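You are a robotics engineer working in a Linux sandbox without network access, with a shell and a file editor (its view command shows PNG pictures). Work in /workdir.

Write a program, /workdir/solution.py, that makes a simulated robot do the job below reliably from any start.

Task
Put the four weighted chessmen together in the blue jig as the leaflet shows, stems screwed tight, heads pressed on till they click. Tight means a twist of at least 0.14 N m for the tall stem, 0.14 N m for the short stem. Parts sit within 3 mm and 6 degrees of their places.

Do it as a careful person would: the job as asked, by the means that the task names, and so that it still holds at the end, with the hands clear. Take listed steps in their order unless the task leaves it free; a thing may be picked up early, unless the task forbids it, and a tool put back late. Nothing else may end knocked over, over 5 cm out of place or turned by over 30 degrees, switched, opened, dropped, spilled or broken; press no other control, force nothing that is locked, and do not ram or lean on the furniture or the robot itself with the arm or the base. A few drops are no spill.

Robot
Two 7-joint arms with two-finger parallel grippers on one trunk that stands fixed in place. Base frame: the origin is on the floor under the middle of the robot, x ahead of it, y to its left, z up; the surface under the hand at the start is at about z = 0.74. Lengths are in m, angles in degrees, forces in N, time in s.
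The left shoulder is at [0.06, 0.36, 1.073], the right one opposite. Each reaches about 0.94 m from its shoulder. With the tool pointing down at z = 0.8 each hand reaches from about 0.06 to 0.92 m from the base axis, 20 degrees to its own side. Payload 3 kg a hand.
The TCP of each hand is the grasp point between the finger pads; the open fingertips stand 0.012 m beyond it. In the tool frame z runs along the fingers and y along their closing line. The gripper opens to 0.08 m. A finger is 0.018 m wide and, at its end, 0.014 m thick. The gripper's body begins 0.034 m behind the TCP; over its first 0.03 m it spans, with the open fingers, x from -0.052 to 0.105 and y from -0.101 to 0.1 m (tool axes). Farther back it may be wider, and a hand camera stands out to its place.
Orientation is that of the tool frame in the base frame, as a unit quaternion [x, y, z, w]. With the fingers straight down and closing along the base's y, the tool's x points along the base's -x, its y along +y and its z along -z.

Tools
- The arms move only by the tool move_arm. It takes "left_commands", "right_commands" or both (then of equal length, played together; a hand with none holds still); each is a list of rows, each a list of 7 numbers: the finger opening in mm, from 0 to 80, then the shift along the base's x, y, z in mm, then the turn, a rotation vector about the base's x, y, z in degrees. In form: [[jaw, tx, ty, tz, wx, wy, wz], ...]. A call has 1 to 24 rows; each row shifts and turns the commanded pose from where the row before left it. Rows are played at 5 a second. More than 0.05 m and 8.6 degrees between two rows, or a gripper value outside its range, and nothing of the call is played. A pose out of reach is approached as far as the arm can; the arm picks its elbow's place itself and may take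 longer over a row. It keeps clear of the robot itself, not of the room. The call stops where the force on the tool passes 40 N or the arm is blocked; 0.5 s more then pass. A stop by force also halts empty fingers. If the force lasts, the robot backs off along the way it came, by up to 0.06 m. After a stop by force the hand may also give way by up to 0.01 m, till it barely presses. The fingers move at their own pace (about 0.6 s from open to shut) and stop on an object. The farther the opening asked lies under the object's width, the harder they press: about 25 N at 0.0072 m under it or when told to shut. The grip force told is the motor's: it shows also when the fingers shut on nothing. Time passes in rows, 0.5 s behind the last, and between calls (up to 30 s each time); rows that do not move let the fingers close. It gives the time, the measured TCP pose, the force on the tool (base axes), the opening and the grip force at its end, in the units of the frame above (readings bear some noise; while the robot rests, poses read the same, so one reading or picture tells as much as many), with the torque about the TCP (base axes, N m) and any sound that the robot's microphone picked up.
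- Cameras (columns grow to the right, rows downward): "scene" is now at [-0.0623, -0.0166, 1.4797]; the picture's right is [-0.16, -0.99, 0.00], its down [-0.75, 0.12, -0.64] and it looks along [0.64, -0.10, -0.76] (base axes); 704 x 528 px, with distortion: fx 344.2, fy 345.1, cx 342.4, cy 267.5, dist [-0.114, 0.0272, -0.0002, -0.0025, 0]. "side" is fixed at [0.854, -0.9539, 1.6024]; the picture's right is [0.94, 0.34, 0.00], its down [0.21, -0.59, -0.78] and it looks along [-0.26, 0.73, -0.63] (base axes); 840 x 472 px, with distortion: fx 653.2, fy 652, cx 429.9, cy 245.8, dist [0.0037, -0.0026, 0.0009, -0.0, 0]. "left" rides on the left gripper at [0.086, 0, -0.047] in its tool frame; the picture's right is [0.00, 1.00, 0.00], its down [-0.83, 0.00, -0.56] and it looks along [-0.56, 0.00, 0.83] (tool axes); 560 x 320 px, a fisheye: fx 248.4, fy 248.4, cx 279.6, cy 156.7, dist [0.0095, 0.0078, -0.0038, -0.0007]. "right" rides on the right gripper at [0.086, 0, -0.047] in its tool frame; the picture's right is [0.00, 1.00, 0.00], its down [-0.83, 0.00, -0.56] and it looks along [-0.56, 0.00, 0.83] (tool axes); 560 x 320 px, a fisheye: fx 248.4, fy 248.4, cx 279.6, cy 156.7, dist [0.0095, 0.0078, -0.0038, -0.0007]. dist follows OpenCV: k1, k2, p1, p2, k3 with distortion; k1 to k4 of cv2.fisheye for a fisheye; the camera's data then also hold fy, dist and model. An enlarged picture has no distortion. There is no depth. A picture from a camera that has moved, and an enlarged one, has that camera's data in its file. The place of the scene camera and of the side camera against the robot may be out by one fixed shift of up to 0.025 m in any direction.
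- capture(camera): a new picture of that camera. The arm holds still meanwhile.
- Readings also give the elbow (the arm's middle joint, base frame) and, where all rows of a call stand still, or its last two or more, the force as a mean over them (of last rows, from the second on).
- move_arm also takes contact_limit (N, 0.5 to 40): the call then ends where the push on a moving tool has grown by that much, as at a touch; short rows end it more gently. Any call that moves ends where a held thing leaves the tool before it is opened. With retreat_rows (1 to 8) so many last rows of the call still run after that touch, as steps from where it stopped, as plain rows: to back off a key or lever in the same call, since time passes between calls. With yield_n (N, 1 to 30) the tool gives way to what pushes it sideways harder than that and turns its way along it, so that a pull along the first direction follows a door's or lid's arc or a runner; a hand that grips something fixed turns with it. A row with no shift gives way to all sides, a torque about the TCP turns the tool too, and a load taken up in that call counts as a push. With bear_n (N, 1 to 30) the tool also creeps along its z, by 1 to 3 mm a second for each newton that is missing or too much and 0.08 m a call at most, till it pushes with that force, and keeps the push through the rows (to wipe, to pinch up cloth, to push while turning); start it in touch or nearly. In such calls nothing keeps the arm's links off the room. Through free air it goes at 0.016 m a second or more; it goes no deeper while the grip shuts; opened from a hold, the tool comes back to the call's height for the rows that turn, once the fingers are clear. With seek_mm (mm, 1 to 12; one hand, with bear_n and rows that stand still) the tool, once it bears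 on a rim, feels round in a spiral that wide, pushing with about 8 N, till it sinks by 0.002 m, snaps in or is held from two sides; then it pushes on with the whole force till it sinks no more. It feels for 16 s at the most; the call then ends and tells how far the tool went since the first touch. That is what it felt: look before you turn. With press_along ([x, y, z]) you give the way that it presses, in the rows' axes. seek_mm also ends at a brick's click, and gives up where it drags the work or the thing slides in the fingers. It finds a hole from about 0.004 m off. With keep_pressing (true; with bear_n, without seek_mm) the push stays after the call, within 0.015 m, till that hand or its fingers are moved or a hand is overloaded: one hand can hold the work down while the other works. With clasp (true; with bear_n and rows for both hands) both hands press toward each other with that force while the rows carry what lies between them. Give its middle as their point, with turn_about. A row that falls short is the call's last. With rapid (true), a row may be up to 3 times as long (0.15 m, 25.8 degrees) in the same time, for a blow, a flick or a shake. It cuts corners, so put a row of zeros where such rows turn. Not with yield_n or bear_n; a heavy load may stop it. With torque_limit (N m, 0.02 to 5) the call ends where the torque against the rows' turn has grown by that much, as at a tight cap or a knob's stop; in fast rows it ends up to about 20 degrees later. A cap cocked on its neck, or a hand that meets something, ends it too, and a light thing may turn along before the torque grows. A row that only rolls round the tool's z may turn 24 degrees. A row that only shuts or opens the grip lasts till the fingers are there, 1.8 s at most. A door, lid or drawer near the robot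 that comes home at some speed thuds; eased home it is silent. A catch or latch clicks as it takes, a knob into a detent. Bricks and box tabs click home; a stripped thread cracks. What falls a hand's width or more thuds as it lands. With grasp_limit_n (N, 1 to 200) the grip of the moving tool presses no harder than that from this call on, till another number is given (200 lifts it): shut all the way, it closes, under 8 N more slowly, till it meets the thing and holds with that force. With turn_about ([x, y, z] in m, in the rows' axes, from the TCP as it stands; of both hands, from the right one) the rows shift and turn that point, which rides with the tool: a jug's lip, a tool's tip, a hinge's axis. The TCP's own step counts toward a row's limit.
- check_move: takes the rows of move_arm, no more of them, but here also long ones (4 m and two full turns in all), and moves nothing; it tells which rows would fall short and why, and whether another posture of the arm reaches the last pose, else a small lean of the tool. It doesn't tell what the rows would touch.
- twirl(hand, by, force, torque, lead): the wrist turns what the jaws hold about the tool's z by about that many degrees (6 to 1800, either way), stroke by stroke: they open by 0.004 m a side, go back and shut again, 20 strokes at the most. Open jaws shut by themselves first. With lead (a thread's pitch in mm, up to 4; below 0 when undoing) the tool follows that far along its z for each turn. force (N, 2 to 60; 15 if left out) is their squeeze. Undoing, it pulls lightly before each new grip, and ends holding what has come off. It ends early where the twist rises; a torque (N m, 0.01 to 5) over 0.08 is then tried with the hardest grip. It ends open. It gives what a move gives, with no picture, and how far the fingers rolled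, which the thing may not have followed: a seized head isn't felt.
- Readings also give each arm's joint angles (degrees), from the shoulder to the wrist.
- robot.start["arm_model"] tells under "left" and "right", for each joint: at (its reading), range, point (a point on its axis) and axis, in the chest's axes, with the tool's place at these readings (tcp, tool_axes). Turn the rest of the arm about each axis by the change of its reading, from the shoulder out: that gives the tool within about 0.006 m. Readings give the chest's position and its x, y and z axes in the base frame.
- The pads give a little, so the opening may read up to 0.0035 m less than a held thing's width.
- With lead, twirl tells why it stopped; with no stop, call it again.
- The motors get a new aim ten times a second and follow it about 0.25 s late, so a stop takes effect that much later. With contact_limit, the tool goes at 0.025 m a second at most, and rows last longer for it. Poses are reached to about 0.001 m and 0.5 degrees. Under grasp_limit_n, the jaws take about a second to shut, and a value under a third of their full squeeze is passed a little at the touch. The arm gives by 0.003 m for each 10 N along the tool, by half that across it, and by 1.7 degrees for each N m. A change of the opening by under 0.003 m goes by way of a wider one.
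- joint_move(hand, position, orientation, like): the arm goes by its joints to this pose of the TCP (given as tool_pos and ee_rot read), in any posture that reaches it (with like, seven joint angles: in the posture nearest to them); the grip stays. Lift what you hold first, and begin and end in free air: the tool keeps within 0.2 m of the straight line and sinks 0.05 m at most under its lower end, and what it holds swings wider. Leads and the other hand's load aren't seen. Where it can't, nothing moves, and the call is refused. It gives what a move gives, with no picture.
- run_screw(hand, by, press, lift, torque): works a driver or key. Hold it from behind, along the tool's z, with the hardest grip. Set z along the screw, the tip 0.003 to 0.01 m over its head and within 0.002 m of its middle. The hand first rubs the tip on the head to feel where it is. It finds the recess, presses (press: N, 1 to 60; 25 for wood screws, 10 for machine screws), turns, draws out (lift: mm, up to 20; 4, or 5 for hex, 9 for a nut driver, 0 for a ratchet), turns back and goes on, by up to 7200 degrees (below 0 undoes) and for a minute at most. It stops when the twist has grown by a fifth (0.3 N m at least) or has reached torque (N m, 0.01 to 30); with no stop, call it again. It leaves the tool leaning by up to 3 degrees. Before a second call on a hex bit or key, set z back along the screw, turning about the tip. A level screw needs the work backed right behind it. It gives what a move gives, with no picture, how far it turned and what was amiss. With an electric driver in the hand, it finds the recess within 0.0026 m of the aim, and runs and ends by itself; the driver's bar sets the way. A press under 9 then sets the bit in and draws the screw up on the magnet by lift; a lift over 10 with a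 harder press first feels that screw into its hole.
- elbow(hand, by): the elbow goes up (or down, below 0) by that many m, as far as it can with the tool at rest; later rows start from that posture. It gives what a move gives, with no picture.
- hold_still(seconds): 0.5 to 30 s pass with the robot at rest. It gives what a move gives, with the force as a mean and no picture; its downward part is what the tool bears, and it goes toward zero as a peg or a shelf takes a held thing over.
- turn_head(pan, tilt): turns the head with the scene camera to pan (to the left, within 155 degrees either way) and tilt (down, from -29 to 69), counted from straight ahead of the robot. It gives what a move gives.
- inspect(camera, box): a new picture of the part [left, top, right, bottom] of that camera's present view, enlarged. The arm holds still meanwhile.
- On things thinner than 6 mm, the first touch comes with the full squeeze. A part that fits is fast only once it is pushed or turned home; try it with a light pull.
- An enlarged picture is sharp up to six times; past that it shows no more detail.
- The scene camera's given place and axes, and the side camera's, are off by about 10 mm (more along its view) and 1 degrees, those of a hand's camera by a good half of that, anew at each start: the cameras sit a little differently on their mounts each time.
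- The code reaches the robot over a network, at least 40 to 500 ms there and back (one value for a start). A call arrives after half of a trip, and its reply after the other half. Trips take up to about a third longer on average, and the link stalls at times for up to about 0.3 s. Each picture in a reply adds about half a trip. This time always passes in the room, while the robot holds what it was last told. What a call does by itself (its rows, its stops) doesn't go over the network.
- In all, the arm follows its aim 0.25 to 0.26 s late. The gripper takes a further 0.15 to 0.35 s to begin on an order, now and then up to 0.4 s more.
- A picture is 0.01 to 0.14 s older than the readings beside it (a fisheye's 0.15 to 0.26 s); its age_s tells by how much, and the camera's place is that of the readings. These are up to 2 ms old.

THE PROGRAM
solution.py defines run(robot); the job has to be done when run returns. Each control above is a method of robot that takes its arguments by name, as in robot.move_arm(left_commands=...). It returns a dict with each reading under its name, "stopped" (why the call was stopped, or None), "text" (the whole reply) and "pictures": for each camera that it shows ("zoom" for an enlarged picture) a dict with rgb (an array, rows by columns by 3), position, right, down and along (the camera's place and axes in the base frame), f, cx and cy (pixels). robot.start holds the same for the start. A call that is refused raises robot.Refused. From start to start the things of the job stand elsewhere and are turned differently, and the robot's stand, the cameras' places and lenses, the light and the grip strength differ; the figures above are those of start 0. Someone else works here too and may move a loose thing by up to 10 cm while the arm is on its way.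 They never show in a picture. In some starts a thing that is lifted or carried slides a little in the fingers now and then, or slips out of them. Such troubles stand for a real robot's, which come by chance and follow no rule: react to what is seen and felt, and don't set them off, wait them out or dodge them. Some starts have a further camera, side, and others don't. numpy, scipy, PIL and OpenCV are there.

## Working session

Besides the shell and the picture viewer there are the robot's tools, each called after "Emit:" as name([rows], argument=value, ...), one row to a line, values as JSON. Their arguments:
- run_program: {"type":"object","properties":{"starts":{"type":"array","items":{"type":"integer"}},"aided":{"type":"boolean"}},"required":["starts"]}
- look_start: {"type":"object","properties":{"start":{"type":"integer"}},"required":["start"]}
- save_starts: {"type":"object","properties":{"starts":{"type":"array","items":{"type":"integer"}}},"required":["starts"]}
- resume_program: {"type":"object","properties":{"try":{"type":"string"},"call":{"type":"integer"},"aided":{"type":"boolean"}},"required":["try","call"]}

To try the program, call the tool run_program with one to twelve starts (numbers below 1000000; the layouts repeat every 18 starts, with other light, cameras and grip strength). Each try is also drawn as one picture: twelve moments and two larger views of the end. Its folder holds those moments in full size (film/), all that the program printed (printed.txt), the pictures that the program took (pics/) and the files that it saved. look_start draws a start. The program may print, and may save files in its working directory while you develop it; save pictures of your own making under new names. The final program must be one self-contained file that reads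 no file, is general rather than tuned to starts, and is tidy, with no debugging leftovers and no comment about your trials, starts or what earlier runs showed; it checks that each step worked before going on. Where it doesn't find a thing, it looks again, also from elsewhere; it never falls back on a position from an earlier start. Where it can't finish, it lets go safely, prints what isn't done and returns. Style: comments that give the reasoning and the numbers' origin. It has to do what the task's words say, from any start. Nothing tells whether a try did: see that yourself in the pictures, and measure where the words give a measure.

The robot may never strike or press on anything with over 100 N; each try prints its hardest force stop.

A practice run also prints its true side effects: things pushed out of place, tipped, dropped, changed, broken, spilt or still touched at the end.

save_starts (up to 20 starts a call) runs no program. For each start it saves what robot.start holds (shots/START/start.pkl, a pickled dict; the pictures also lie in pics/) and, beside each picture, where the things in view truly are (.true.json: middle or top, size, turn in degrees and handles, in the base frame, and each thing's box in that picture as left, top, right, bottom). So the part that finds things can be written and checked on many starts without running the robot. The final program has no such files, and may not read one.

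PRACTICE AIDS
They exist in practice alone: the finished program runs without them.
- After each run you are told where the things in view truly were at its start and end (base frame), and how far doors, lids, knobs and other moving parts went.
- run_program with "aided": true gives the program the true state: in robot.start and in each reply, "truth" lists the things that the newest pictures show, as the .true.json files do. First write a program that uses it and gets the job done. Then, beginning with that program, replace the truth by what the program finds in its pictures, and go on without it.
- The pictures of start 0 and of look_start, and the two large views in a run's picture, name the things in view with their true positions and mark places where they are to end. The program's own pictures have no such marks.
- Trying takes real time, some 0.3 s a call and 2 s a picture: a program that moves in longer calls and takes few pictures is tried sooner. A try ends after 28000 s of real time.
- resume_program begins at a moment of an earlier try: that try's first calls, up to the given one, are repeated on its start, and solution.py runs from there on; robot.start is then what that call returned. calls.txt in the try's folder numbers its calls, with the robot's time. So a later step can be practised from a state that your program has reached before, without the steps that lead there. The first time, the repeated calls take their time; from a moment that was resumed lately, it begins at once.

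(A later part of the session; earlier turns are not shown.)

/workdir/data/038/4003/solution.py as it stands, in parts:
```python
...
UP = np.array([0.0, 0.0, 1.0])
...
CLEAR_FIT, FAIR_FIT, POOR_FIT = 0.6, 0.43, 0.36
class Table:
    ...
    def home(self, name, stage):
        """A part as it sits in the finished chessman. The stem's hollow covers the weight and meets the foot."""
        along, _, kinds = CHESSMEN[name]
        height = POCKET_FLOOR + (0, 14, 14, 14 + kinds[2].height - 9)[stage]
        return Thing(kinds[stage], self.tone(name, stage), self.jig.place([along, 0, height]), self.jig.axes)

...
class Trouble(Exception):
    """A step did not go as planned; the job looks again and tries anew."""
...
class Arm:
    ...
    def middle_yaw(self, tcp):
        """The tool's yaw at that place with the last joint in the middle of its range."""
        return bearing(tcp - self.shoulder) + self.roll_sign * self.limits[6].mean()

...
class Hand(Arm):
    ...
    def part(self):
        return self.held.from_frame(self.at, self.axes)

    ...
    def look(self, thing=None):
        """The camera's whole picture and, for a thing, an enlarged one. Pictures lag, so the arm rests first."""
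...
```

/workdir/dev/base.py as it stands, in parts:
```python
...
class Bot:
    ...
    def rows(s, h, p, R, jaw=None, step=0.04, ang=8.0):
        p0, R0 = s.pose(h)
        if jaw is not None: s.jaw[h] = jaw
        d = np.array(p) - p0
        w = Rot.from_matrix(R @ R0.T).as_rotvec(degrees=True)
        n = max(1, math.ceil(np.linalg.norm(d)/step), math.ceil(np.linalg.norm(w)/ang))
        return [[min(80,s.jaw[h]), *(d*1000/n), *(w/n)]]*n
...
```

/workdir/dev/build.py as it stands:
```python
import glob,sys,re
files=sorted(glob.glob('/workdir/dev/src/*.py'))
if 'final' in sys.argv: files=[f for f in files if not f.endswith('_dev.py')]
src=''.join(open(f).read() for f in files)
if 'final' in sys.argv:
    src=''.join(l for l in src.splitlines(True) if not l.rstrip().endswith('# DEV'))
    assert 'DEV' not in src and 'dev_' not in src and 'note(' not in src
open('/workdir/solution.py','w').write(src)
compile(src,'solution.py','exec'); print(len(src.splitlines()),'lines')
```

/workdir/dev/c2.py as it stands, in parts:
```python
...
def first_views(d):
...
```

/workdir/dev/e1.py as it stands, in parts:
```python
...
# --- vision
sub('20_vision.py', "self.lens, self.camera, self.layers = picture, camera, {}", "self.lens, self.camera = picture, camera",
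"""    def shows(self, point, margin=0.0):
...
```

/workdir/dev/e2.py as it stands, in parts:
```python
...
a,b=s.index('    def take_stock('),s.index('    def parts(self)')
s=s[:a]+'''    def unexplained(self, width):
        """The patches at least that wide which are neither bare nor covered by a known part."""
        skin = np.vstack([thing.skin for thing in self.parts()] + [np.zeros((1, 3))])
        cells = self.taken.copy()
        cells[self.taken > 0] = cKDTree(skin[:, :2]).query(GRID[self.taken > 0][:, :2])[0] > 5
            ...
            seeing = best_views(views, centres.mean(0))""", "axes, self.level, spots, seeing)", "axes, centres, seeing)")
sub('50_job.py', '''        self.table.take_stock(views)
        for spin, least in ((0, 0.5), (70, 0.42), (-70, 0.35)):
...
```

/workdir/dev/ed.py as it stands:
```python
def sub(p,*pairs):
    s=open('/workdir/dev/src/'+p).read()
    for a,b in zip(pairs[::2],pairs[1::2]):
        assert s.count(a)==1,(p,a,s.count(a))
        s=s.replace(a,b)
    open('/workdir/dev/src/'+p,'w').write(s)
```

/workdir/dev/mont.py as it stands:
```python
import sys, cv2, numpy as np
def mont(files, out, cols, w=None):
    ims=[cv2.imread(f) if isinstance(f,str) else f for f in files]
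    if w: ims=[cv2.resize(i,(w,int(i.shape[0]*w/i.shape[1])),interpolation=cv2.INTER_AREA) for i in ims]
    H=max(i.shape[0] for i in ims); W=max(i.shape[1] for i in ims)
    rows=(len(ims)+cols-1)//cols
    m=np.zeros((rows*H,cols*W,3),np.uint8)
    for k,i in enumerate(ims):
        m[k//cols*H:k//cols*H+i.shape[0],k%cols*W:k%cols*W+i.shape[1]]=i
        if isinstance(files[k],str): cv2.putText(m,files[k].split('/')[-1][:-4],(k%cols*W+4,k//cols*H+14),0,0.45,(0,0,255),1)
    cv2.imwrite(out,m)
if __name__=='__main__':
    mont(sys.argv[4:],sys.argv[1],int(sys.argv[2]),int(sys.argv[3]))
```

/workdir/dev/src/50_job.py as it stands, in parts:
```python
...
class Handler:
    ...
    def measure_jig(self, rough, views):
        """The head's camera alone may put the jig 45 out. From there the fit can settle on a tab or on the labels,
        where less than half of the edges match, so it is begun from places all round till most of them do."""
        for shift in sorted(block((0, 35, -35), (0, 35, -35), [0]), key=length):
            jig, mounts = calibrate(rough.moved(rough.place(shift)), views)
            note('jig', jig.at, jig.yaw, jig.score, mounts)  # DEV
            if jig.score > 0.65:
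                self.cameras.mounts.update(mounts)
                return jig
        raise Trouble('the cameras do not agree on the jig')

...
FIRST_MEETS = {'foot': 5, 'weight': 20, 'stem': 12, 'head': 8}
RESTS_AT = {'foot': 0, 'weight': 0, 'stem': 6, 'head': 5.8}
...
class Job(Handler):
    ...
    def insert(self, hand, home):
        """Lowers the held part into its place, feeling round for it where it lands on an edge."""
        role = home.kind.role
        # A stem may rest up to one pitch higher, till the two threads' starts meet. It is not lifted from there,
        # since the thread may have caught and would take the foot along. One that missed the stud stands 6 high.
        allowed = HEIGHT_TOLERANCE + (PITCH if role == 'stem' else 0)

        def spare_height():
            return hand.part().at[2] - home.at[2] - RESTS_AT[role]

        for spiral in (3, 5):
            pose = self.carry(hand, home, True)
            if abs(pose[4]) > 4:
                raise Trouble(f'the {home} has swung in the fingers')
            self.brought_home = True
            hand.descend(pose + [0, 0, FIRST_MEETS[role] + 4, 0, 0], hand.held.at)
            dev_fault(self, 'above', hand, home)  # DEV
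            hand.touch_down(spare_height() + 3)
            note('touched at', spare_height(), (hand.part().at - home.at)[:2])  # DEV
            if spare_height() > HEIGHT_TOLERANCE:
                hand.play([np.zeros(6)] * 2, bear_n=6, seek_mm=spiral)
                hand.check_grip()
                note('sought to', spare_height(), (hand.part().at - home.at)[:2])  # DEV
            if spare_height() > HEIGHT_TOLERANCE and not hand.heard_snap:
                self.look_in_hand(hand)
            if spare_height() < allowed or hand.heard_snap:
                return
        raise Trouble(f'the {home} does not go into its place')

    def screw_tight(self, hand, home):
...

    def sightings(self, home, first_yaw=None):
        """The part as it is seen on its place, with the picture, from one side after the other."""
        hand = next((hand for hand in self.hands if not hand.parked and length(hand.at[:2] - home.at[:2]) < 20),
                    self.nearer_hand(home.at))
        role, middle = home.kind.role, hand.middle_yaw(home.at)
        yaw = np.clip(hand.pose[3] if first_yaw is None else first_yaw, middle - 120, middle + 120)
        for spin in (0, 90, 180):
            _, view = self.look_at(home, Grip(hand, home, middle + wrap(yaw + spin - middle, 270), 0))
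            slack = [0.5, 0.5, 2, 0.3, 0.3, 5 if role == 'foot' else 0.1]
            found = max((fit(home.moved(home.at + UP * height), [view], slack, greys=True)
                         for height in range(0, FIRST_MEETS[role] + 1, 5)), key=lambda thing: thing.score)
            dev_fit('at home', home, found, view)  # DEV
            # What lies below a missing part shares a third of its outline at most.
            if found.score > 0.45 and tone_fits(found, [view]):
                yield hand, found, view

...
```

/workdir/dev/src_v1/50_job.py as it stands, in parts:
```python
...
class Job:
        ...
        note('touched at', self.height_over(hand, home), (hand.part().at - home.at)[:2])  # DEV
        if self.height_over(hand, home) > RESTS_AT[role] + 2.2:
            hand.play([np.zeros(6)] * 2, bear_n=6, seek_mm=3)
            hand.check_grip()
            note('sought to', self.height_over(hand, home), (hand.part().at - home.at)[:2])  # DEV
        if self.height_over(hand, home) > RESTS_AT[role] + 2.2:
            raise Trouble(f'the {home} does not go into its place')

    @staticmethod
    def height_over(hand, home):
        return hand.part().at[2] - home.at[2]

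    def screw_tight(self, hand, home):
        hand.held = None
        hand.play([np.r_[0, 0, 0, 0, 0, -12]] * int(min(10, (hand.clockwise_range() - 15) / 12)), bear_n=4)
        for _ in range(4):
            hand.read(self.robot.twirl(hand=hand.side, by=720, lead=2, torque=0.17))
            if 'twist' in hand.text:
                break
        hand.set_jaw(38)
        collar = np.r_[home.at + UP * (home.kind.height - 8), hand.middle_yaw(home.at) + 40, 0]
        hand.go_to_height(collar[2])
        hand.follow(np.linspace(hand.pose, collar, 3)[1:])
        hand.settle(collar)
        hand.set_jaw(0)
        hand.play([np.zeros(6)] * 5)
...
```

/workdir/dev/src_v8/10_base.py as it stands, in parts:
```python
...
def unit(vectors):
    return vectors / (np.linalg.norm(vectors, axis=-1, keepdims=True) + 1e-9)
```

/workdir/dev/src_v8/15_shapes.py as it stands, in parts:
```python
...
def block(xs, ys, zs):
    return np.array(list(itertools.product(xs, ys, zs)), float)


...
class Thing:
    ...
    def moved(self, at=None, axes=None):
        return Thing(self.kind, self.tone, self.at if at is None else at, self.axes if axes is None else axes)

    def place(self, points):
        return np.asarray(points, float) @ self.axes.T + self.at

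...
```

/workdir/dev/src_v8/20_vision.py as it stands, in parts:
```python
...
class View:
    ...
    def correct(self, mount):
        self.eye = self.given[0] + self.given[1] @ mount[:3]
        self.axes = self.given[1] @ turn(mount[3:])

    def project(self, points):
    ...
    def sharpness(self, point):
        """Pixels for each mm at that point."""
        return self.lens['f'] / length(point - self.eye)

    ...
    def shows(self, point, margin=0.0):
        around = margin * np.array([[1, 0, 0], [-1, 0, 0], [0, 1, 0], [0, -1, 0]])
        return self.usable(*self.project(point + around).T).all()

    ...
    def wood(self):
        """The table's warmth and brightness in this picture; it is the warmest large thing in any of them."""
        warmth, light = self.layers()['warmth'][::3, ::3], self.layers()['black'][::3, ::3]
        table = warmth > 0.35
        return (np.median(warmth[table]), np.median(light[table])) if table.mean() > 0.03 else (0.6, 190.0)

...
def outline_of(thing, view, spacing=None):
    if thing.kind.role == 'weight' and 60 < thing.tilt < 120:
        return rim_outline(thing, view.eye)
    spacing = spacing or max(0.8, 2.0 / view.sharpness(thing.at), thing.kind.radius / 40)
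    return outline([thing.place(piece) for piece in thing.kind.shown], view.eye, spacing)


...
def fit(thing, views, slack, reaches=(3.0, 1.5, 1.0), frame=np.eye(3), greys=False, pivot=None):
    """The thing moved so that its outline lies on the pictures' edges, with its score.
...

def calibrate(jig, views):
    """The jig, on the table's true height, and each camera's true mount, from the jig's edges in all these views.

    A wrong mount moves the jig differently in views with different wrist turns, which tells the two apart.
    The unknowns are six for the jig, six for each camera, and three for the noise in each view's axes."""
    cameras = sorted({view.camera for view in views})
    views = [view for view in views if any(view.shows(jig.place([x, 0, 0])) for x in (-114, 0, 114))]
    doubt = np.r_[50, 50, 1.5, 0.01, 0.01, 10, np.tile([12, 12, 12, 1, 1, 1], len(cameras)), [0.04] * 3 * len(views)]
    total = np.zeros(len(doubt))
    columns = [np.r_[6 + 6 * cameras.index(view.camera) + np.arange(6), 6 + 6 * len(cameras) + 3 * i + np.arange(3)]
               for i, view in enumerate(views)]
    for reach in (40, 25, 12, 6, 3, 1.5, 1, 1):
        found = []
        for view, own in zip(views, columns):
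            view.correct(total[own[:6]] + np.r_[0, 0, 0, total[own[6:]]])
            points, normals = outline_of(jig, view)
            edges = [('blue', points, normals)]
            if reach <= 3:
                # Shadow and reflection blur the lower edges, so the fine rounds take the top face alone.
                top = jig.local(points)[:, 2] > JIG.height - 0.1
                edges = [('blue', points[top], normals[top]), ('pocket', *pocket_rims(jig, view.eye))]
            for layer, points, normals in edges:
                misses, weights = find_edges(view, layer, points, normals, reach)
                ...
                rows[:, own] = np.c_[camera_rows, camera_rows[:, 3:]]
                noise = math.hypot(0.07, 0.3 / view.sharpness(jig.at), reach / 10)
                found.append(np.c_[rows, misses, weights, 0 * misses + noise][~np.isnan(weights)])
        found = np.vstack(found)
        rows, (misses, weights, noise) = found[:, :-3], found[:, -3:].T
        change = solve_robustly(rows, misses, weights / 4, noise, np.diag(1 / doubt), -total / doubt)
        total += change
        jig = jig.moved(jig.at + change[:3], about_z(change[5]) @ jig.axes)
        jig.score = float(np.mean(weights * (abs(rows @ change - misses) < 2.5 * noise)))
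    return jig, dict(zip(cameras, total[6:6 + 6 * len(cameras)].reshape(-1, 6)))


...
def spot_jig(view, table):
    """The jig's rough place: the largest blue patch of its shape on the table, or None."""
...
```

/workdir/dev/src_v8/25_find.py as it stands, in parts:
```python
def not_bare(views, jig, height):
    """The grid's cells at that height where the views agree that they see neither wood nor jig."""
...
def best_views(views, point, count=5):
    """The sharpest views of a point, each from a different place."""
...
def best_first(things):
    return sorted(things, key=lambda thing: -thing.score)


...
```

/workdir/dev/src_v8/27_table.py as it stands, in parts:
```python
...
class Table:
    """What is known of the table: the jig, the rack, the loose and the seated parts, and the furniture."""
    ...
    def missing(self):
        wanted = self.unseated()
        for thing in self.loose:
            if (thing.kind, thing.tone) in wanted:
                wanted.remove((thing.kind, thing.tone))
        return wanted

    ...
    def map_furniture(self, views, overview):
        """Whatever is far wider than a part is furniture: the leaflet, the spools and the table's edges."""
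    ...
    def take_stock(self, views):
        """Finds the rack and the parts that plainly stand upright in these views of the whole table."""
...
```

View /tmp/k4008.png

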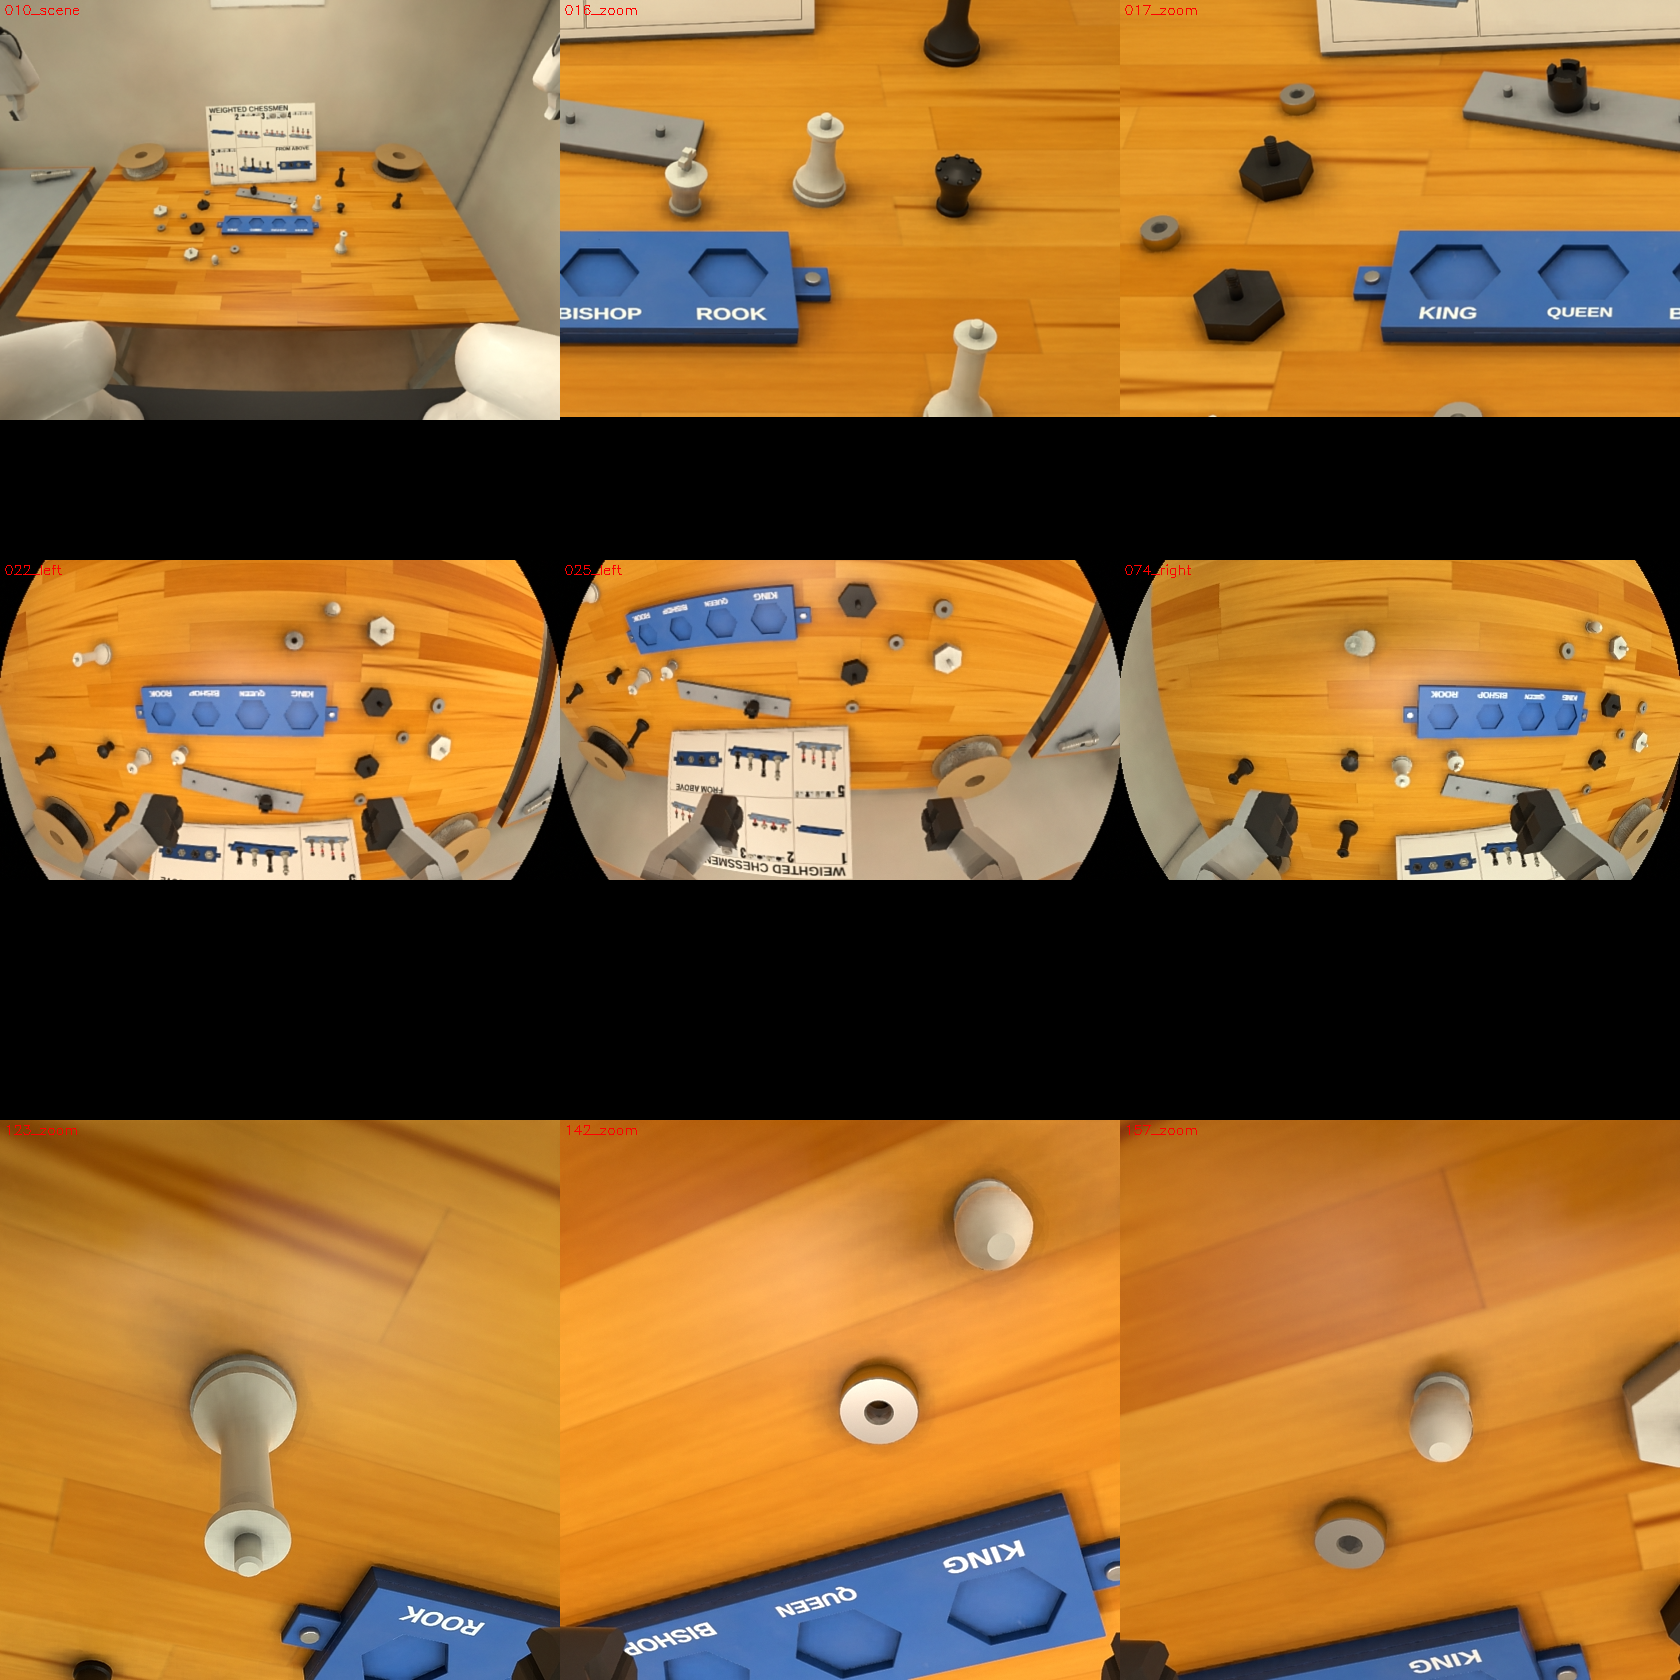

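```bash
cd /workdir/dev; cat > c4.py <<'E'
from c2 import *
over,views=first_views(sys.argv[1])
rough=S.spot_jig(over,740.)
for shift in sorted(S.block((0,35,-35),(0,35,-35),[0]), key=S.length):
    jig,m=S.calibrate(rough.moved(rough.place(shift)),views)
    if jig.score>0.65: break
print(jig.at,jig.yaw,jig.score,m)
T=S.Table(jig)
for v in [over]+views: v.correct(m[v.camera])
print([(v.camera[0],round(float(v.wood[0]),2),int(v.wood[1])) for v in views])
T.map_furniture(views,over)
fits=T.take_stock(views)
print('rack',T.rack and (T.rack.at,T.rack.score))
for t in T.loose: print('loose',t,t.centre,round(t.score,2))
for t in S.best_first(fits)[:25]: print('fit',t,t.centre,round(t.score,2))
print([(k.name,t) for k,t in T.missing()])
im=np.dstack([T.built_over,T.taken,S.not_bare(views,jig,0)]).astype(np.uint8)*255
cv2.imwrite('/tmp/map.png',im[::-1,::-1])
E
OMP_NUM_THREADS=1 python3 c4.py ../data/038/4008
```

```text
[693.49  49.85 740.3 ] 89.87821834541161 0.9031781170773594 {'left': array([ 2.69, -1.65,  0.02, -0.27,  0.34, -0.41]), 'right': array([-2.27,  9.38, 16.77,  0.37,  0.35,  0.11]), 'scene': array([ -1.9 ,  11.  , -17.15,  -0.41,  -0.56,   0.  ])}
[('s', 0.68, 195), ('s', 0.62, 210), ('s', 0.62, 213), ('s', 0.68, 217), ('s', 0.7, 195), ('s', 0.69, 212), ('s', 0.68, 218), ('s', 0.68, 221), ('l', 0.66, 231), ('l', 0.66, 231), ('l', 0.66, 223), ('l', 0.66, 215), ('l', 0.66, 231), ('l', 0.65, 221), ('l', 0.66, 226), ('l', 0.67, 227), ('l', 0.67, 216), ('l', 0.67, 198), ('l', 0.66, 210), ('l', 0.67, 227), ('l', 0.65, 228), ('r', 0.64, 218), ('r', 0.64, 224), ('r', 0.63, 196), ('r', 0.63, 192), ('r', 0.65, 211), ('r', 0.63, 196), ('r', 0.63, 191), ('r', 0.64, 191), ('r', 0.64, 198), ('r', 0.65, 202), ('r', 0.64, 199), ('r', 0.65, 182), ('r', 0.63, 209)]
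rack (array([847.38,  60.87, 740.39]), 0.5575786653119125)
loose steel large weight [579.5  150.3  745.31] 0.63
fit steel large weight [579.5  150.3  745.31] 0.63
fit white short stem [ 780.7  -126.04  762.35] 0.58
fit white tall stem [ 584.8  -184.34  770.32] 0.58
fit white king head [765.86 -41.13 759.3 ] 0.56
fit black rook head [858.67 106.98 762.3 ] 0.52
fit white bishop head [530.27 203.65 756.3 ] 0.49
fit steel large weight [673.19 413.9  745.3 ] 0.48
fit black queen head [ 765.03 -207.62  759.3 ] 0.48
fit white small foot [556.94 283.49 748.3 ] 0.46
fit steel small weight [866.5  288.28 745.3 ] 0.45
fit black large foot [671.07 288.95 748.34] 0.44
fit black short stem [ 796.38 -423.64  762.31] 0.44
fit white large foot [757.68 440.25 748.3 ] 0.44
fit black tall stem [ 927.22 -230.51  770.3 ] 0.43
fit steel small weight [734.55 349.72 745.3 ] 0.42
fit black small foot [791.77 288.38 748.31] 0.4
fit black short stem [ 925.85 -230.02  762.3 ] 0.27
fit white bishop head [765.88 -41.15 756.3 ] 0.25
fit white short stem [ 585.26 -183.5   762.32] 0.24
fit white king head [839.79  83.71 767.3 ] 0.24
fit steel large weight [858.52 108.15 753.3 ] 0.23
fit steel small weight [840.77 116.94 745.43] 0.23
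fit white large foot [855.94 123.18 756.3 ] 0.23
fit black small foot [670.79 286.21 748.3 ] 0.23
fit steel small weight [576.74 149.16 745.3 ] 0.23
[('small foot', 'black'), ('small weight', 'steel'), ('short stem', 'black'), ('rook head', 'black'), ('small foot', 'white'), ('small weight', 'steel'), ('short stem', 'white'), ('bishop head', 'white'), ('large foot', 'black'), ('tall stem', 'black'), ('queen head', 'black'), ('large foot', 'white'), ('large weight', 'steel'), ('tall stem', 'white'), ('king head', 'white')]
```

View /tmp/map.png

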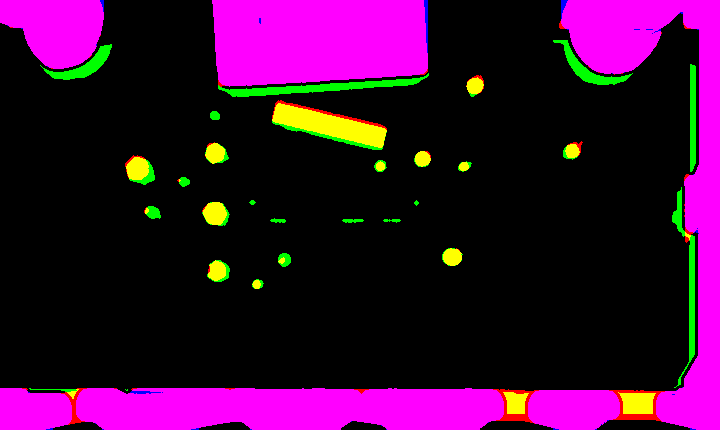

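```bash
cd /workdir/dev; cat >> c4.py <<'E'
for t in S.best_first(fits)[:16:2]:
    vs=S.best_views(views,t.centre)
    print(t,[(v.camera[0],round(v.sharpness(t.at),1),round(S.fit(t,[v],[.3,.3,.3,.1,.1,.1],(1,1)).score,2)) for v in vs])
ims=[]
for v in views[5:7]:
    im=cv2.resize(v.lens['rgb'][...,::-1].copy(),None,fx=1,fy=1)
    for t in [jig]+S.best_first(fits)[:16]:
        for p in v.project(S.outline_of(t,v)[0]): cv2.circle(im,tuple(np.rint(p).astype(int).tolist()),1,(0,255,0),-1)
    ims.append(im)
from mont import mont
mont(ims,'/tmp/ov.png',2,800)
E
OMP_NUM_THREADS=1 python3 c4.py ../data/038/4008 | tail -8
```

```text
steel large weight [('s', 1.4, 0.02), ('l', 1.0, 0.85), ('l', 1.0, 0.88), ('l', 0.9, 0.89), ('r', 0.8, 0.95)]
white tall stem [('r', 0.9, 0.89), ('r', 0.7, 0.87), ('r', 0.7, 0.72), ('l', 0.6, 0.75), ('r', 0.6, 0.53)]
black rook head [('s', 1.9, 0.05), ('l', 0.9, 0.74), ('l', 0.6, 0.59), ('l', 0.5, 0.61), ('l', 0.5, 0.55)]
steel large weight [('s', 1.6, 0.02), ('l', 0.7, 0.79), ('l', 0.6, 0.82), ('l', 0.5, 0.76), ('l', 0.5, 0.77)]
white small foot [('s', 1.4, 0.01), ('l', 0.6, 0.88), ('l', 0.6, 0.66), ('l', 0.6, 0.6), ('l', 0.5, 0.8)]
black large foot [('s', 2.1, 0.09), ('l', 0.9, 0.57), ('l', 0.8, 0.56), ('l', 0.7, 0.7), ('l', 0.7, 0.87)]
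white large foot [('s', 1.6, 0.02), ('l', 0.6, 0.72), ('l', 0.6, 0.8), ('l', 0.5, 0.85), ('r', 0.4, 0.84)]
steel small weight [('s', 1.6, 0.0), ('l', 0.7, 0.71), ('l', 0.6, 0.7), ('l', 0.6, 0.67), ('l', 0.5, 0.74)]
```

View /tmp/ov.png

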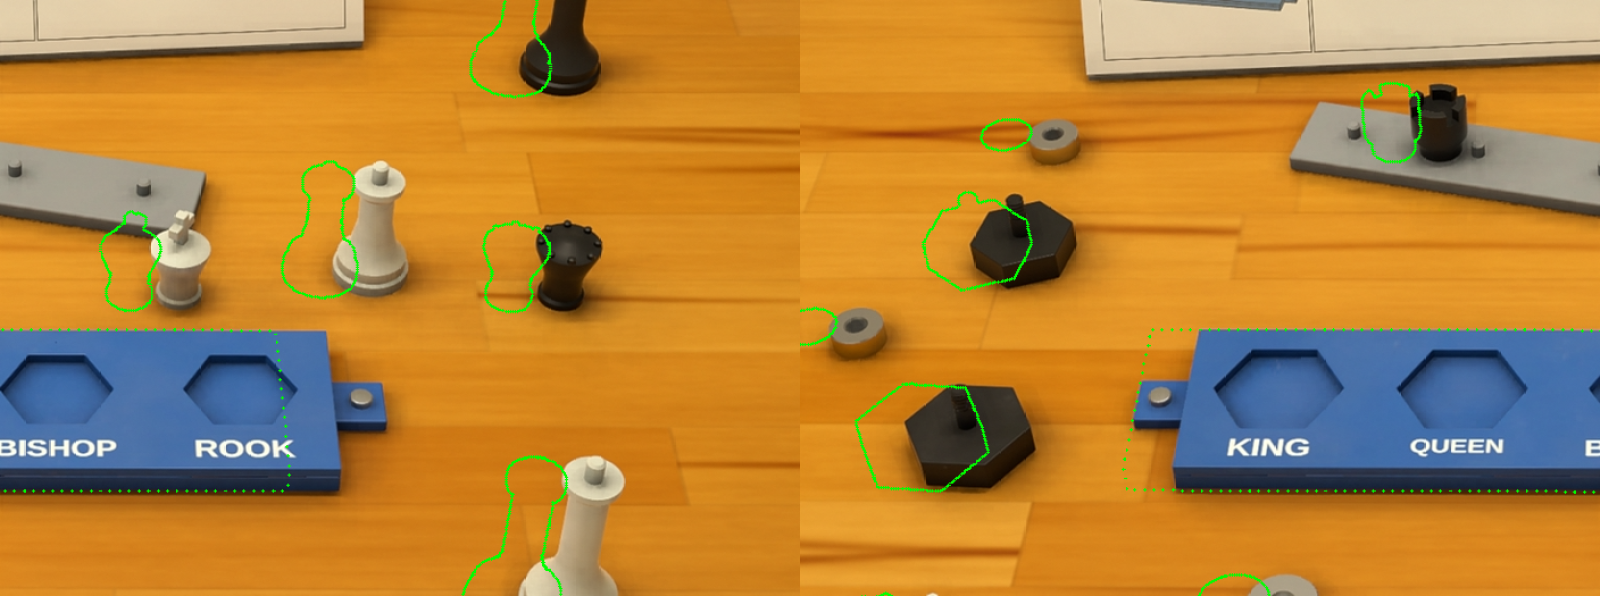

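```bash
cd /workdir/dev; PYTHONPATH=. python3 - <<'E'
from ed import sub
sub('20_vision.py',
'''def calibrate(jig, views):
''','''def calibrate(jig, views, shift):
''',
'''    The unknowns are six for the jig, six for each camera, and three for the noise in each view's axes."""
    cameras = sorted({view.camera for view in views})
    views = [view for view in views if any(view.shows(jig.place([x, 0, 0])) for x in (-114, 0, 114))]
''','''    The unknowns are six for the jig, six for each camera, and three for the noise in each view's axes. The jig's
    rough place came from the head's camera, so both begin moved by the same `shift`. The score is that of the
    camera that matches worst."""
    jig = jig.moved(jig.at + shift)
    views = [view for view in views if any(view.shows(jig.place([x, 0, 0])) for x in (-114, 0, 114))]
    cameras = sorted({view.camera for view in views})
''',
'''               for i, view in enumerate(views)]
    for reach in (40,''','''               for i, view in enumerate(views)]
    for view, own in zip(views, columns):
        if view.camera == 'scene':
            total[own[:3]] = shift @ view.given[1]
    for reach in (40,''',
'''        jig.score = float(np.mean(weights * (abs(rows @ change - misses) < 2.5 * noise)))
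''','''        matched = weights * (abs(rows @ change - misses) < 2.5 * noise)
        jig.each = [round(float(matched[rows[:, 6 + 6 * i] != 0].mean()), 2) for i in range(len(cameras))]  # TMP
        jig.score = min(float(matched[rows[:, 6 + 6 * i] != 0].mean()) for i in range(len(cameras)))
''')
sub('50_job.py',
'''calibrate(rough.moved(rough.place(shift)), views)''','''calibrate(rough, views, rough.axes @ shift)''',
'''        # A stem may rest up to one pitch higher, till the two threads' starts meet. It is not lifted from there,
        # since the thread may have caught and would take the foot along. One that missed the stud stands 6 high.
''','''        # A stem may rest up to one pitch higher, till the two threads' starts meet.
''',
'''            if spare_height() < allowed or hand.heard_snap:
                return
        raise Trouble(f'the {home} does not go into its place')
''','''            if spare_height() < allowed or hand.heard_snap or (role == 'stem' and not self.misses_stud(hand, home)):
                return
        raise Trouble(f'the {home} does not go into its place')

    def misses_stud(self, hand, home):
        """Whether a picture shows the held stem nearer to the stud's top than to the thread's start.

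        The hand also stays high if the stem has slid in the fingers. That stem must not be lifted for a new
        try: its thread may have caught, and would take the foot out of the pocket."""
        found = self.fit_on_place(home, hand.look(hand.part())[1], 1.5)
        return found.score > FAIR_FIT and found.at[2] - home.at[2] > (RESTS_AT['stem'] + FIRST_MEETS['stem']) / 2
''',
'''    def sightings(self, home, first_yaw=None):
''','''    @staticmethod
    def fit_on_place(home, view, tip=0.3):
        """The best fit for a part over its place, at whatever height it may have stopped."""
        role = home.kind.role
        slack = [0.5, 0.5, 2, tip, tip, 5 if role == 'foot' else 0.1]
        return best_first(fit(home.moved(home.at + UP * height), [view], slack, greys=True)
                          for height in range(0, FIRST_MEETS[role] + 1, 5))[0]

    def sightings(self, home, first_yaw=None):
''',
'''        role, middle = home.kind.role, hand.middle_yaw(home.at)
''','''        middle = hand.middle_yaw(home.at)
''',
'''            slack = [0.5, 0.5, 2, 0.3, 0.3, 5 if role == 'foot' else 0.1]
            found = max((fit(home.moved(home.at + UP * height), [view], slack, greys=True)
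                         for height in range(0, FIRST_MEETS[role] + 1, 5)), key=lambda thing: thing.score)
''','''            found = self.fit_on_place(home, view)
''')
E
cd ..; python3 dev/build.py final; cp solution.py /tmp/sol_tmp.py; cp dev/final_038.py solution.py; cd dev
cat > c5.py <<'E'
from c2 import *
for d in sys.argv[1:]:
    try:
        over,views=first_views(d); rough=S.spot_jig(over,740.)
    except Exception as e: print(d,'ERR',e); continue
    out=[]
    for shift in sorted(S.block((0,35,-35),(0,35,-35),[0]), key=S.length):
        jig,m=S.calibrate(rough,views,rough.axes@shift); out.append(jig.each)
        if jig.score>0.65: break
    print(d.split('/')[-1],len(views),jig.at,out,flush=True)
E
L=($(ls -d ../runs/038_* ../runs/037_* ../runs/03[456]_*)); echo ${#L[@]}; export OMP_NUM_THREADS=1 SOL=/tmp/sol_tmp.py
(timeout 200 python3 c5.py "${L[@]:0:21}" > /tmp/o1 2>&1 & timeout 200 python3 c5.py "${L[@]:21}" > /tmp/o2 2>&1; wait); cat /tmp/o1 /tmp/o2 | cut -c1-200
```

```text
2002 lines
46
../runs/034_start2000 ERR list index out of range
../runs/034_start2001 ERR list index out of range
../runs/034_start2002 ERR list index out of range
../runs/034_start2003 ERR list index out of range
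../runs/034_start2004 ERR list index out of range
../runs/034_start2005 ERR list index out of range
../runs/034_start2006 ERR list index out of range
../runs/034_start2007 ERR list index out of range
../runs/034_start2008 ERR list index out of range
../runs/034_start2009 ERR list index out of range
../runs/034_start2010 ERR list index out of range
../runs/034_start2011 ERR list index out of range
../runs/035_start2012 ERR list index out of range
../runs/035_start2013 ERR list index out of range
../runs/035_start2014 ERR list index out of range
../runs/035_start2015 ERR list index out of range
../runs/035_start2016 ERR list index out of range
../runs/035_start2017 ERR list index out of range
036_start2004 35 [643.63  49.6  740.98] [[0.91, 0.87, 0.94]]
036_start2005 36 [594.59   1.16 740.8 ] [[0.92, 0.93, 0.96]]
036_start2015 36 [594.07  50.96 740.85] [[0.93, 0.94, 0.97]]
036_start2016 36 [593.82 -50.17 740.71] [[0.9, 0.88, 0.94]]
037_start3000 34 [693.77  51.15 740.81] [[0.92, 0.89, 0.96]]
037_start3001 36 [593.22 -49.79 740.92] [[0.92, 0.91, 0.96]]
037_start3002 36 [593.66 -49.1  740.61] [[0.91, 0.93, 0.97]]
037_start3003 35 [ 593.79 -149.57  739.42] [[0.92, 0.93, 0.95]]
037_start3004 35 [ 594.33 -149.42  740.18] [[0.9, 0.93, 0.94]]
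037_start3005 36 [594.36  50.79 740.89] [[0.42, 0.38, 0.97], [0.91, 0.93, 0.97]]
037_start3006 36 [594.25 -49.43 741.03] [[0.91, 0.91, 0.97]]
037_start3007 35 [694.51 -99.38 740.34] [[0.9, 0.93, 0.94]]
037_start3008 35 [644.96 -99.68 740.67] [[0.88, 0.9, 0.96]]
037_start3009 36 [594.14 -50.1  741.11] [[0.88, 0.91, 0.96]]
037_start3010 35 [594.45 -99.39 740.6 ] [[0.89, 0.89, 0.96]]
037_start3011 36 [ 593.72 -100.47  740.46] [[0.92, 0.94, 0.95]]
038_start3008 35 [645.04 -99.67 740.42] [[0.87, 0.91, 0.97]]
038_start4000 36 [593.5  -99.79 740.83] [[0.93, 0.93, 0.97]]
038_start4001 35 [ 592.93 -100.25  741.16] [[0.91, 0.91, 0.96]]
038_start4002 34 [643.29  50.7  740.9 ] [[0.07, 0.06, 0.93], [0.93, 0.91, 0.93]]
038_start4003 36 [593.23  -0.23 740.99] [[0.92, 0.92, 0.97]]
038_start4004 36 [594.73 -99.89 741.1 ] [[0.89, 0.89, 0.95]]
038_start4005 36 [594.19 -49.18 740.24] [[0.9, 0.92, 0.97]]
038_start4006 36 [594.69  50.63 740.88] [[0.89, 0.86, 0.94]]
038_start4007 36 [594.54  50.16 740.94] [[0.93, 0.92, 0.96]]
038_start4008 34 [693.49  49.86 740.32] [[0.36, 0.34, 0.94], [0.35, 0.34, 0.94], [0.11, 0.04, 0.94], [0.94, 0.93, 0.94]]
038_start4009 36 [593.57 -50.46 740.85] [[0.92, 0.91, 0.96]]
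038_start4010 36 [593.43 -50.08 740.87] [[0.92, 0.93, 0.96]]
```

```bash
cd /workdir/dev; export OMP_NUM_THREADS=1 SOL=/tmp/sol_tmp.py
sed -i 's/S.calibrate(rough.moved(rough.place(shift)),views)/S.calibrate(rough,views,rough.axes@shift)/' c3.py c4.py
cat >> c3.py <<'E'
    h=T.home(name,2); b=S.Job.fit_on_place(h,v,1.5); print('    ON PLACE',b.at-h.at,round(b.score,2))
    h=h.moved(h.at-6*S.UP); b=S.Job.fit_on_place(h,v,1.5); print('    AS IF 6 HIGH',b.at-h.at,round(b.score,2))
E
cat > c6.py <<'E'
from c2 import *
rng=np.random.default_rng(int(sys.argv[1]))
for d in sys.argv[2:]:
    over,views=first_views(d); rough=S.spot_jig(over,740.)
    def cal(rough):
        out=[]
        for shift in sorted(S.block((0,35,-35),(0,35,-35),[0]), key=S.length):
            jig,m=S.calibrate(rough,views,rough.axes@shift); out.append(jig.each)
            if jig.score>0.65: break
        return jig,m,out
    jig0,m,_=cal(rough)
    for v in [over]+views: v.correct(m[v.camera]); v.true=(v.eye,v.axes)
    for k in range(5):
        e={c:np.r_[rng.normal(0,1,3)*[6,6,10],rng.normal(0,.5,3)] for c in('left','right')}; e['scene']=np.r_[rng.normal(0,1,3)*[10,10,15]+S.unit(rng.normal(0,1,3))*25,rng.normal(0,.8,3)]
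        for v in [over]+views:
            v.given=v.true; v.correct(e[v.camera]); v.given=(v.eye,v.axes); v.correct(np.zeros(6))
        rough=S.spot_jig(over,740.)
        if rough is None: print('no rough'); continue
        jig,m,out=cal(rough)
        print(d[-4:],'rough',(rough.at-jig0.at)[:2].round(),'err',jig.at-jig0.at,len(out),out[-1] if jig.score>.65 else ('FAIL',out),flush=True)
E
( (python3 c3.py ../data/038/4003 king 790 809; python3 c3.py ../data/037/3008 rook 615 632) | grep -v "foot\|left'" > /tmp/o0; python3 c4.py ../data/038/4008 | grep -c ^loose >> /tmp/o0; timeout 100 python3 c6.py 1 ../runs/038_start400{0,1,2,3} > /tmp/o1 2>&1 ) & timeout 125 python3 c6.py 2 ../runs/038_start400{8,4,5,6,7} > /tmp/o2 2>&1; wait; cat /tmp/o0 /tmp/o1 /tmp/o2 | cut -c1-260
```

```text
790 right tcp-home [-0.22 -1.5  65.15] band 51
    white tall stem [-1.07  1.15  5.6 ] 0.9 0.76
    ON PLACE [-0.09 -1.14  5.49] 0.64
    AS IF 6 HIGH [-0.08 -1.12 11.45] 0.65
809 right tcp-home [-2.11 -1.54 65.26] band 51
    white tall stem [-1.74  0.91  6.26] 1.3 0.76
    ON PLACE [ 0.09 -0.6   6.03] 0.46
    AS IF 6 HIGH [-0.1   0.18 10.72] 0.3
615 right tcp-home [-3.17 -3.19 47.23] band 36.5
    black short stem [-1.87 -0.69  6.18] 0.5 0.52
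    ON PLACE [-1.85 -0.55  5.89] 0.51
    AS IF 6 HIGH [-1.82 -0.27 11.5 ] 0.49
632 right tcp-home [-1.41 -2.68 47.01] band 36.5
    black short stem [-0.78 -0.56  5.47] 0.5 0.72
    ON PLACE [-0.7  -0.44  5.33] 0.71
    AS IF 6 HIGH [-0.7  -0.42 11.33] 0.71
16
4000 rough [-24. -10.] err [-0.01 -0.   -0.04] 1 [0.93, 0.93, 0.97]
4000 rough [21.  4.] err [-0.   -0.   -0.01] 1 [0.93, 0.93, 0.97]
4000 rough [ 43. -16.] err [-0. -0.  0.] 1 [0.93, 0.93, 0.97]
4000 rough [19. 15.] err [-0. -0.  0.] 1 [0.93, 0.93, 0.97]
4000 rough [  7. -12.] err [ 0. -0.  0.] 1 [0.93, 0.93, 0.97]
4001 rough [ 33. -55.] err [-0. -0. -0.] 4 [0.91, 0.91, 0.96]
4001 rough [ 15. -18.] err [0. 0. 0.] 1 [0.91, 0.91, 0.96]
4001 rough [-14.  -4.] err [-0.    0.   -0.07] 1 [0.91, 0.9, 0.96]
4001 rough [-34. -27.] err [-0.   -0.   -0.09] 1 [0.91, 0.9, 0.96]
4001 rough [41.  5.] err [-0.    0.01 -0.01] 1 [0.91, 0.9, 0.96]
4002 rough [ 2. 24.] err [-0.    0.    0.01] 1 [0.93, 0.91, 0.93]
4002 rough [-39.  44.] err [-0.    0.    0.02] 5 [0.93, 0.91, 0.93]
4002 rough [-29.  -6.] err [-0.    0.   -0.01] 1 [0.93, 0.91, 0.93]
4002 rough [14. 16.] err [-0.    0.    0.04] 1 [0.93, 0.91, 0.93]
4002 rough [-13. -18.] err [-0.   -0.   -0.01] 1 [0.93, 0.91, 0.93]
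4003 rough [-20. -30.] err [-0.01 -0.01 -0.16] 1 [0.92, 0.92, 0.97]
4003 rough [-17.  34.] err [-0.01 -0.01 -0.14] 5 [0.92, 0.92, 0.97]
4003 rough [-86.  -5.] err [-72.62 -19.52  -1.32] 9 ('FAIL', [[0.09, 0.09, 0.97], [0.03, 0.04, 0.06], [0.11, 0.1, 1.0], [0.08, 0.09, 0.97], [0.1, 0.09, 0.97], [0.04, 0.05, 0.09], [0.11, 0.08, 0.89], [0.03, 0.03, 0.12], [0.1, 0.07]])
4003 rough [-15.  -7.] err [-0.01 -0.   -0.14] 1 [0.92, 0.92, 0.97]
4003 rough [-22.  -3.] err [-0.01 -0.01 -0.15] 1 [0.92, 0.92, 0.97]
4008 rough [-18.  19.] err [-0. -0. -0.] 1 [0.93, 0.92, 0.94]
4008 rough [-42.  -9.] err [-0.   -0.    0.01] 1 [0.93, 0.92, 0.94]
4008 rough [ 4. -8.] err [-0.    0.   -0.05] 1 [0.94, 0.92, 0.94]
4008 rough [-32. -18.] err [-0. -0. -0.] 1 [0.93, 0.92, 0.94]
4008 rough [42.  2.] err [-0.   -0.    0.04] 1 [0.94, 0.93, 0.93]
4004 rough [-2. -4.] err [ 0.   -0.01  0.2 ] 1 [0.9, 0.89, 0.95]
4004 rough [  2. -24.] err [0.   0.   0.19] 1 [0.9, 0.89, 0.95]
4004 rough [35.  8.] err [ 0.   -0.01  0.2 ] 1 [0.89, 0.89, 0.95]
4004 rough [26. -4.] err [ 0.01 -0.01  0.21] 1 [0.9, 0.89, 0.95]
4004 rough [-66.  -0.] err [ 0.    0.01 -0.01] 3 [0.89, 0.89, 0.95]
4005 rough [46.  3.] err [-0.    0.    0.01] 1 [0.9, 0.92, 0.97]
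4005 rough [18. 15.] err [-0.  0.  0.] 1 [0.9, 0.92, 0.97]
4005 rough [13. 22.] err [0.   0.   0.01] 1 [0.9, 0.92, 0.97]
4005 rough [48. 32.] err [-0.    0.   -0.01] 2 [0.9, 0.92, 0.97]
4005 rough [-12. -25.] err [-0.    0.   -0.01] 1 [0.9, 0.92, 0.97]
4006 rough [36. 15.] err [ 0.01 -0.01  0.13] 1 [0.89, 0.86, 0.94]
4006 rough [-23. -34.] err [-0.   -0.   -0.07] 1 [0.89, 0.86, 0.94]
4006 rough [27. -2.] err [ 0.01 -0.01  0.12] 1 [0.89, 0.86, 0.94]
4006 rough [-2.  2.] err [-0.01 -0.   -0.07] 1 [0.89, 0.86, 0.94]
4006 rough [-19. -30.] err [-0.   -0.    0.02] 1 [0.89, 0.86, 0.94]
4007 rough [-38.  -7.] err [-0.01 -0.   -0.27] 1 [0.93, 0.92, 0.96]
4007 rough [17. 37.] err [0.   0.   0.01] 1 [0.93, 0.92, 0.96]
4007 rough [ 25. -25.] err [ 0.   -0.   -0.02] 1 [0.93, 0.92, 0.96]
4007 rough [ 4. 43.] err [ 0.    0.   -0.01] 3 [0.93, 0.92, 0.96]
4007 rough [-15.   8.] err [ 0.  0. -0.] 1 [0.93, 0.92, 0.96]
```

```bash
cd /workdir/data/038; awk 'NR>1{d=$2-p; if(d>14 && $4=="move_arm" && q=="move_arm") print $1,$2,d} {p=$2;q=$4}' 4000/calls.txt | head; grep -n -i "refus" 4008/calls.txt 4003/calls.txt | head; awk '{print NF}' 4008/calls.txt | sort | uniq -c; grep -n twirl 4000/calls.txt | tail -1; ls 4000/pics | grep zoom.png | sort -n | awk -F_ '$1>900' | tr '\n' ' '
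```

```text
888 1529.9 17.2
909 1566.0 17.4
   1842 4
834:834 1440.7 s twirl
908_zoom.png 916_zoom.png 927_zoom.png 942_zoom.png 947_zoom.png 964_zoom.png 970_zoom.png 990_zoom.png 994_zoom.png 998_zoom.png 1005_zoom.png 1006_zoom.png 1007_zoom.png 1008_zoom.png 1009_zoom.png 1010_zoom.png 1011_zoom.png 1012_zoom.png 1050_zoom.png 1064_zoom.png 1076_zoom.png 1080_zoom.png 1085_zoom.png 1095_zoom.png 1112_zoom.png 1116_zoom.png 1132_zoom.png 1140_zoom.png 1152_zoom.png 1161_zoom.png 1184_zoom.png 1195_zoom.png 1199_zoom.png 1207_zoom.png 1225_zoom.png 1238_zoom.png 1242_zoom.png 1249_zoom.png 1250_zoom.png 1251_zoom.png 1252_zoom.png 
```

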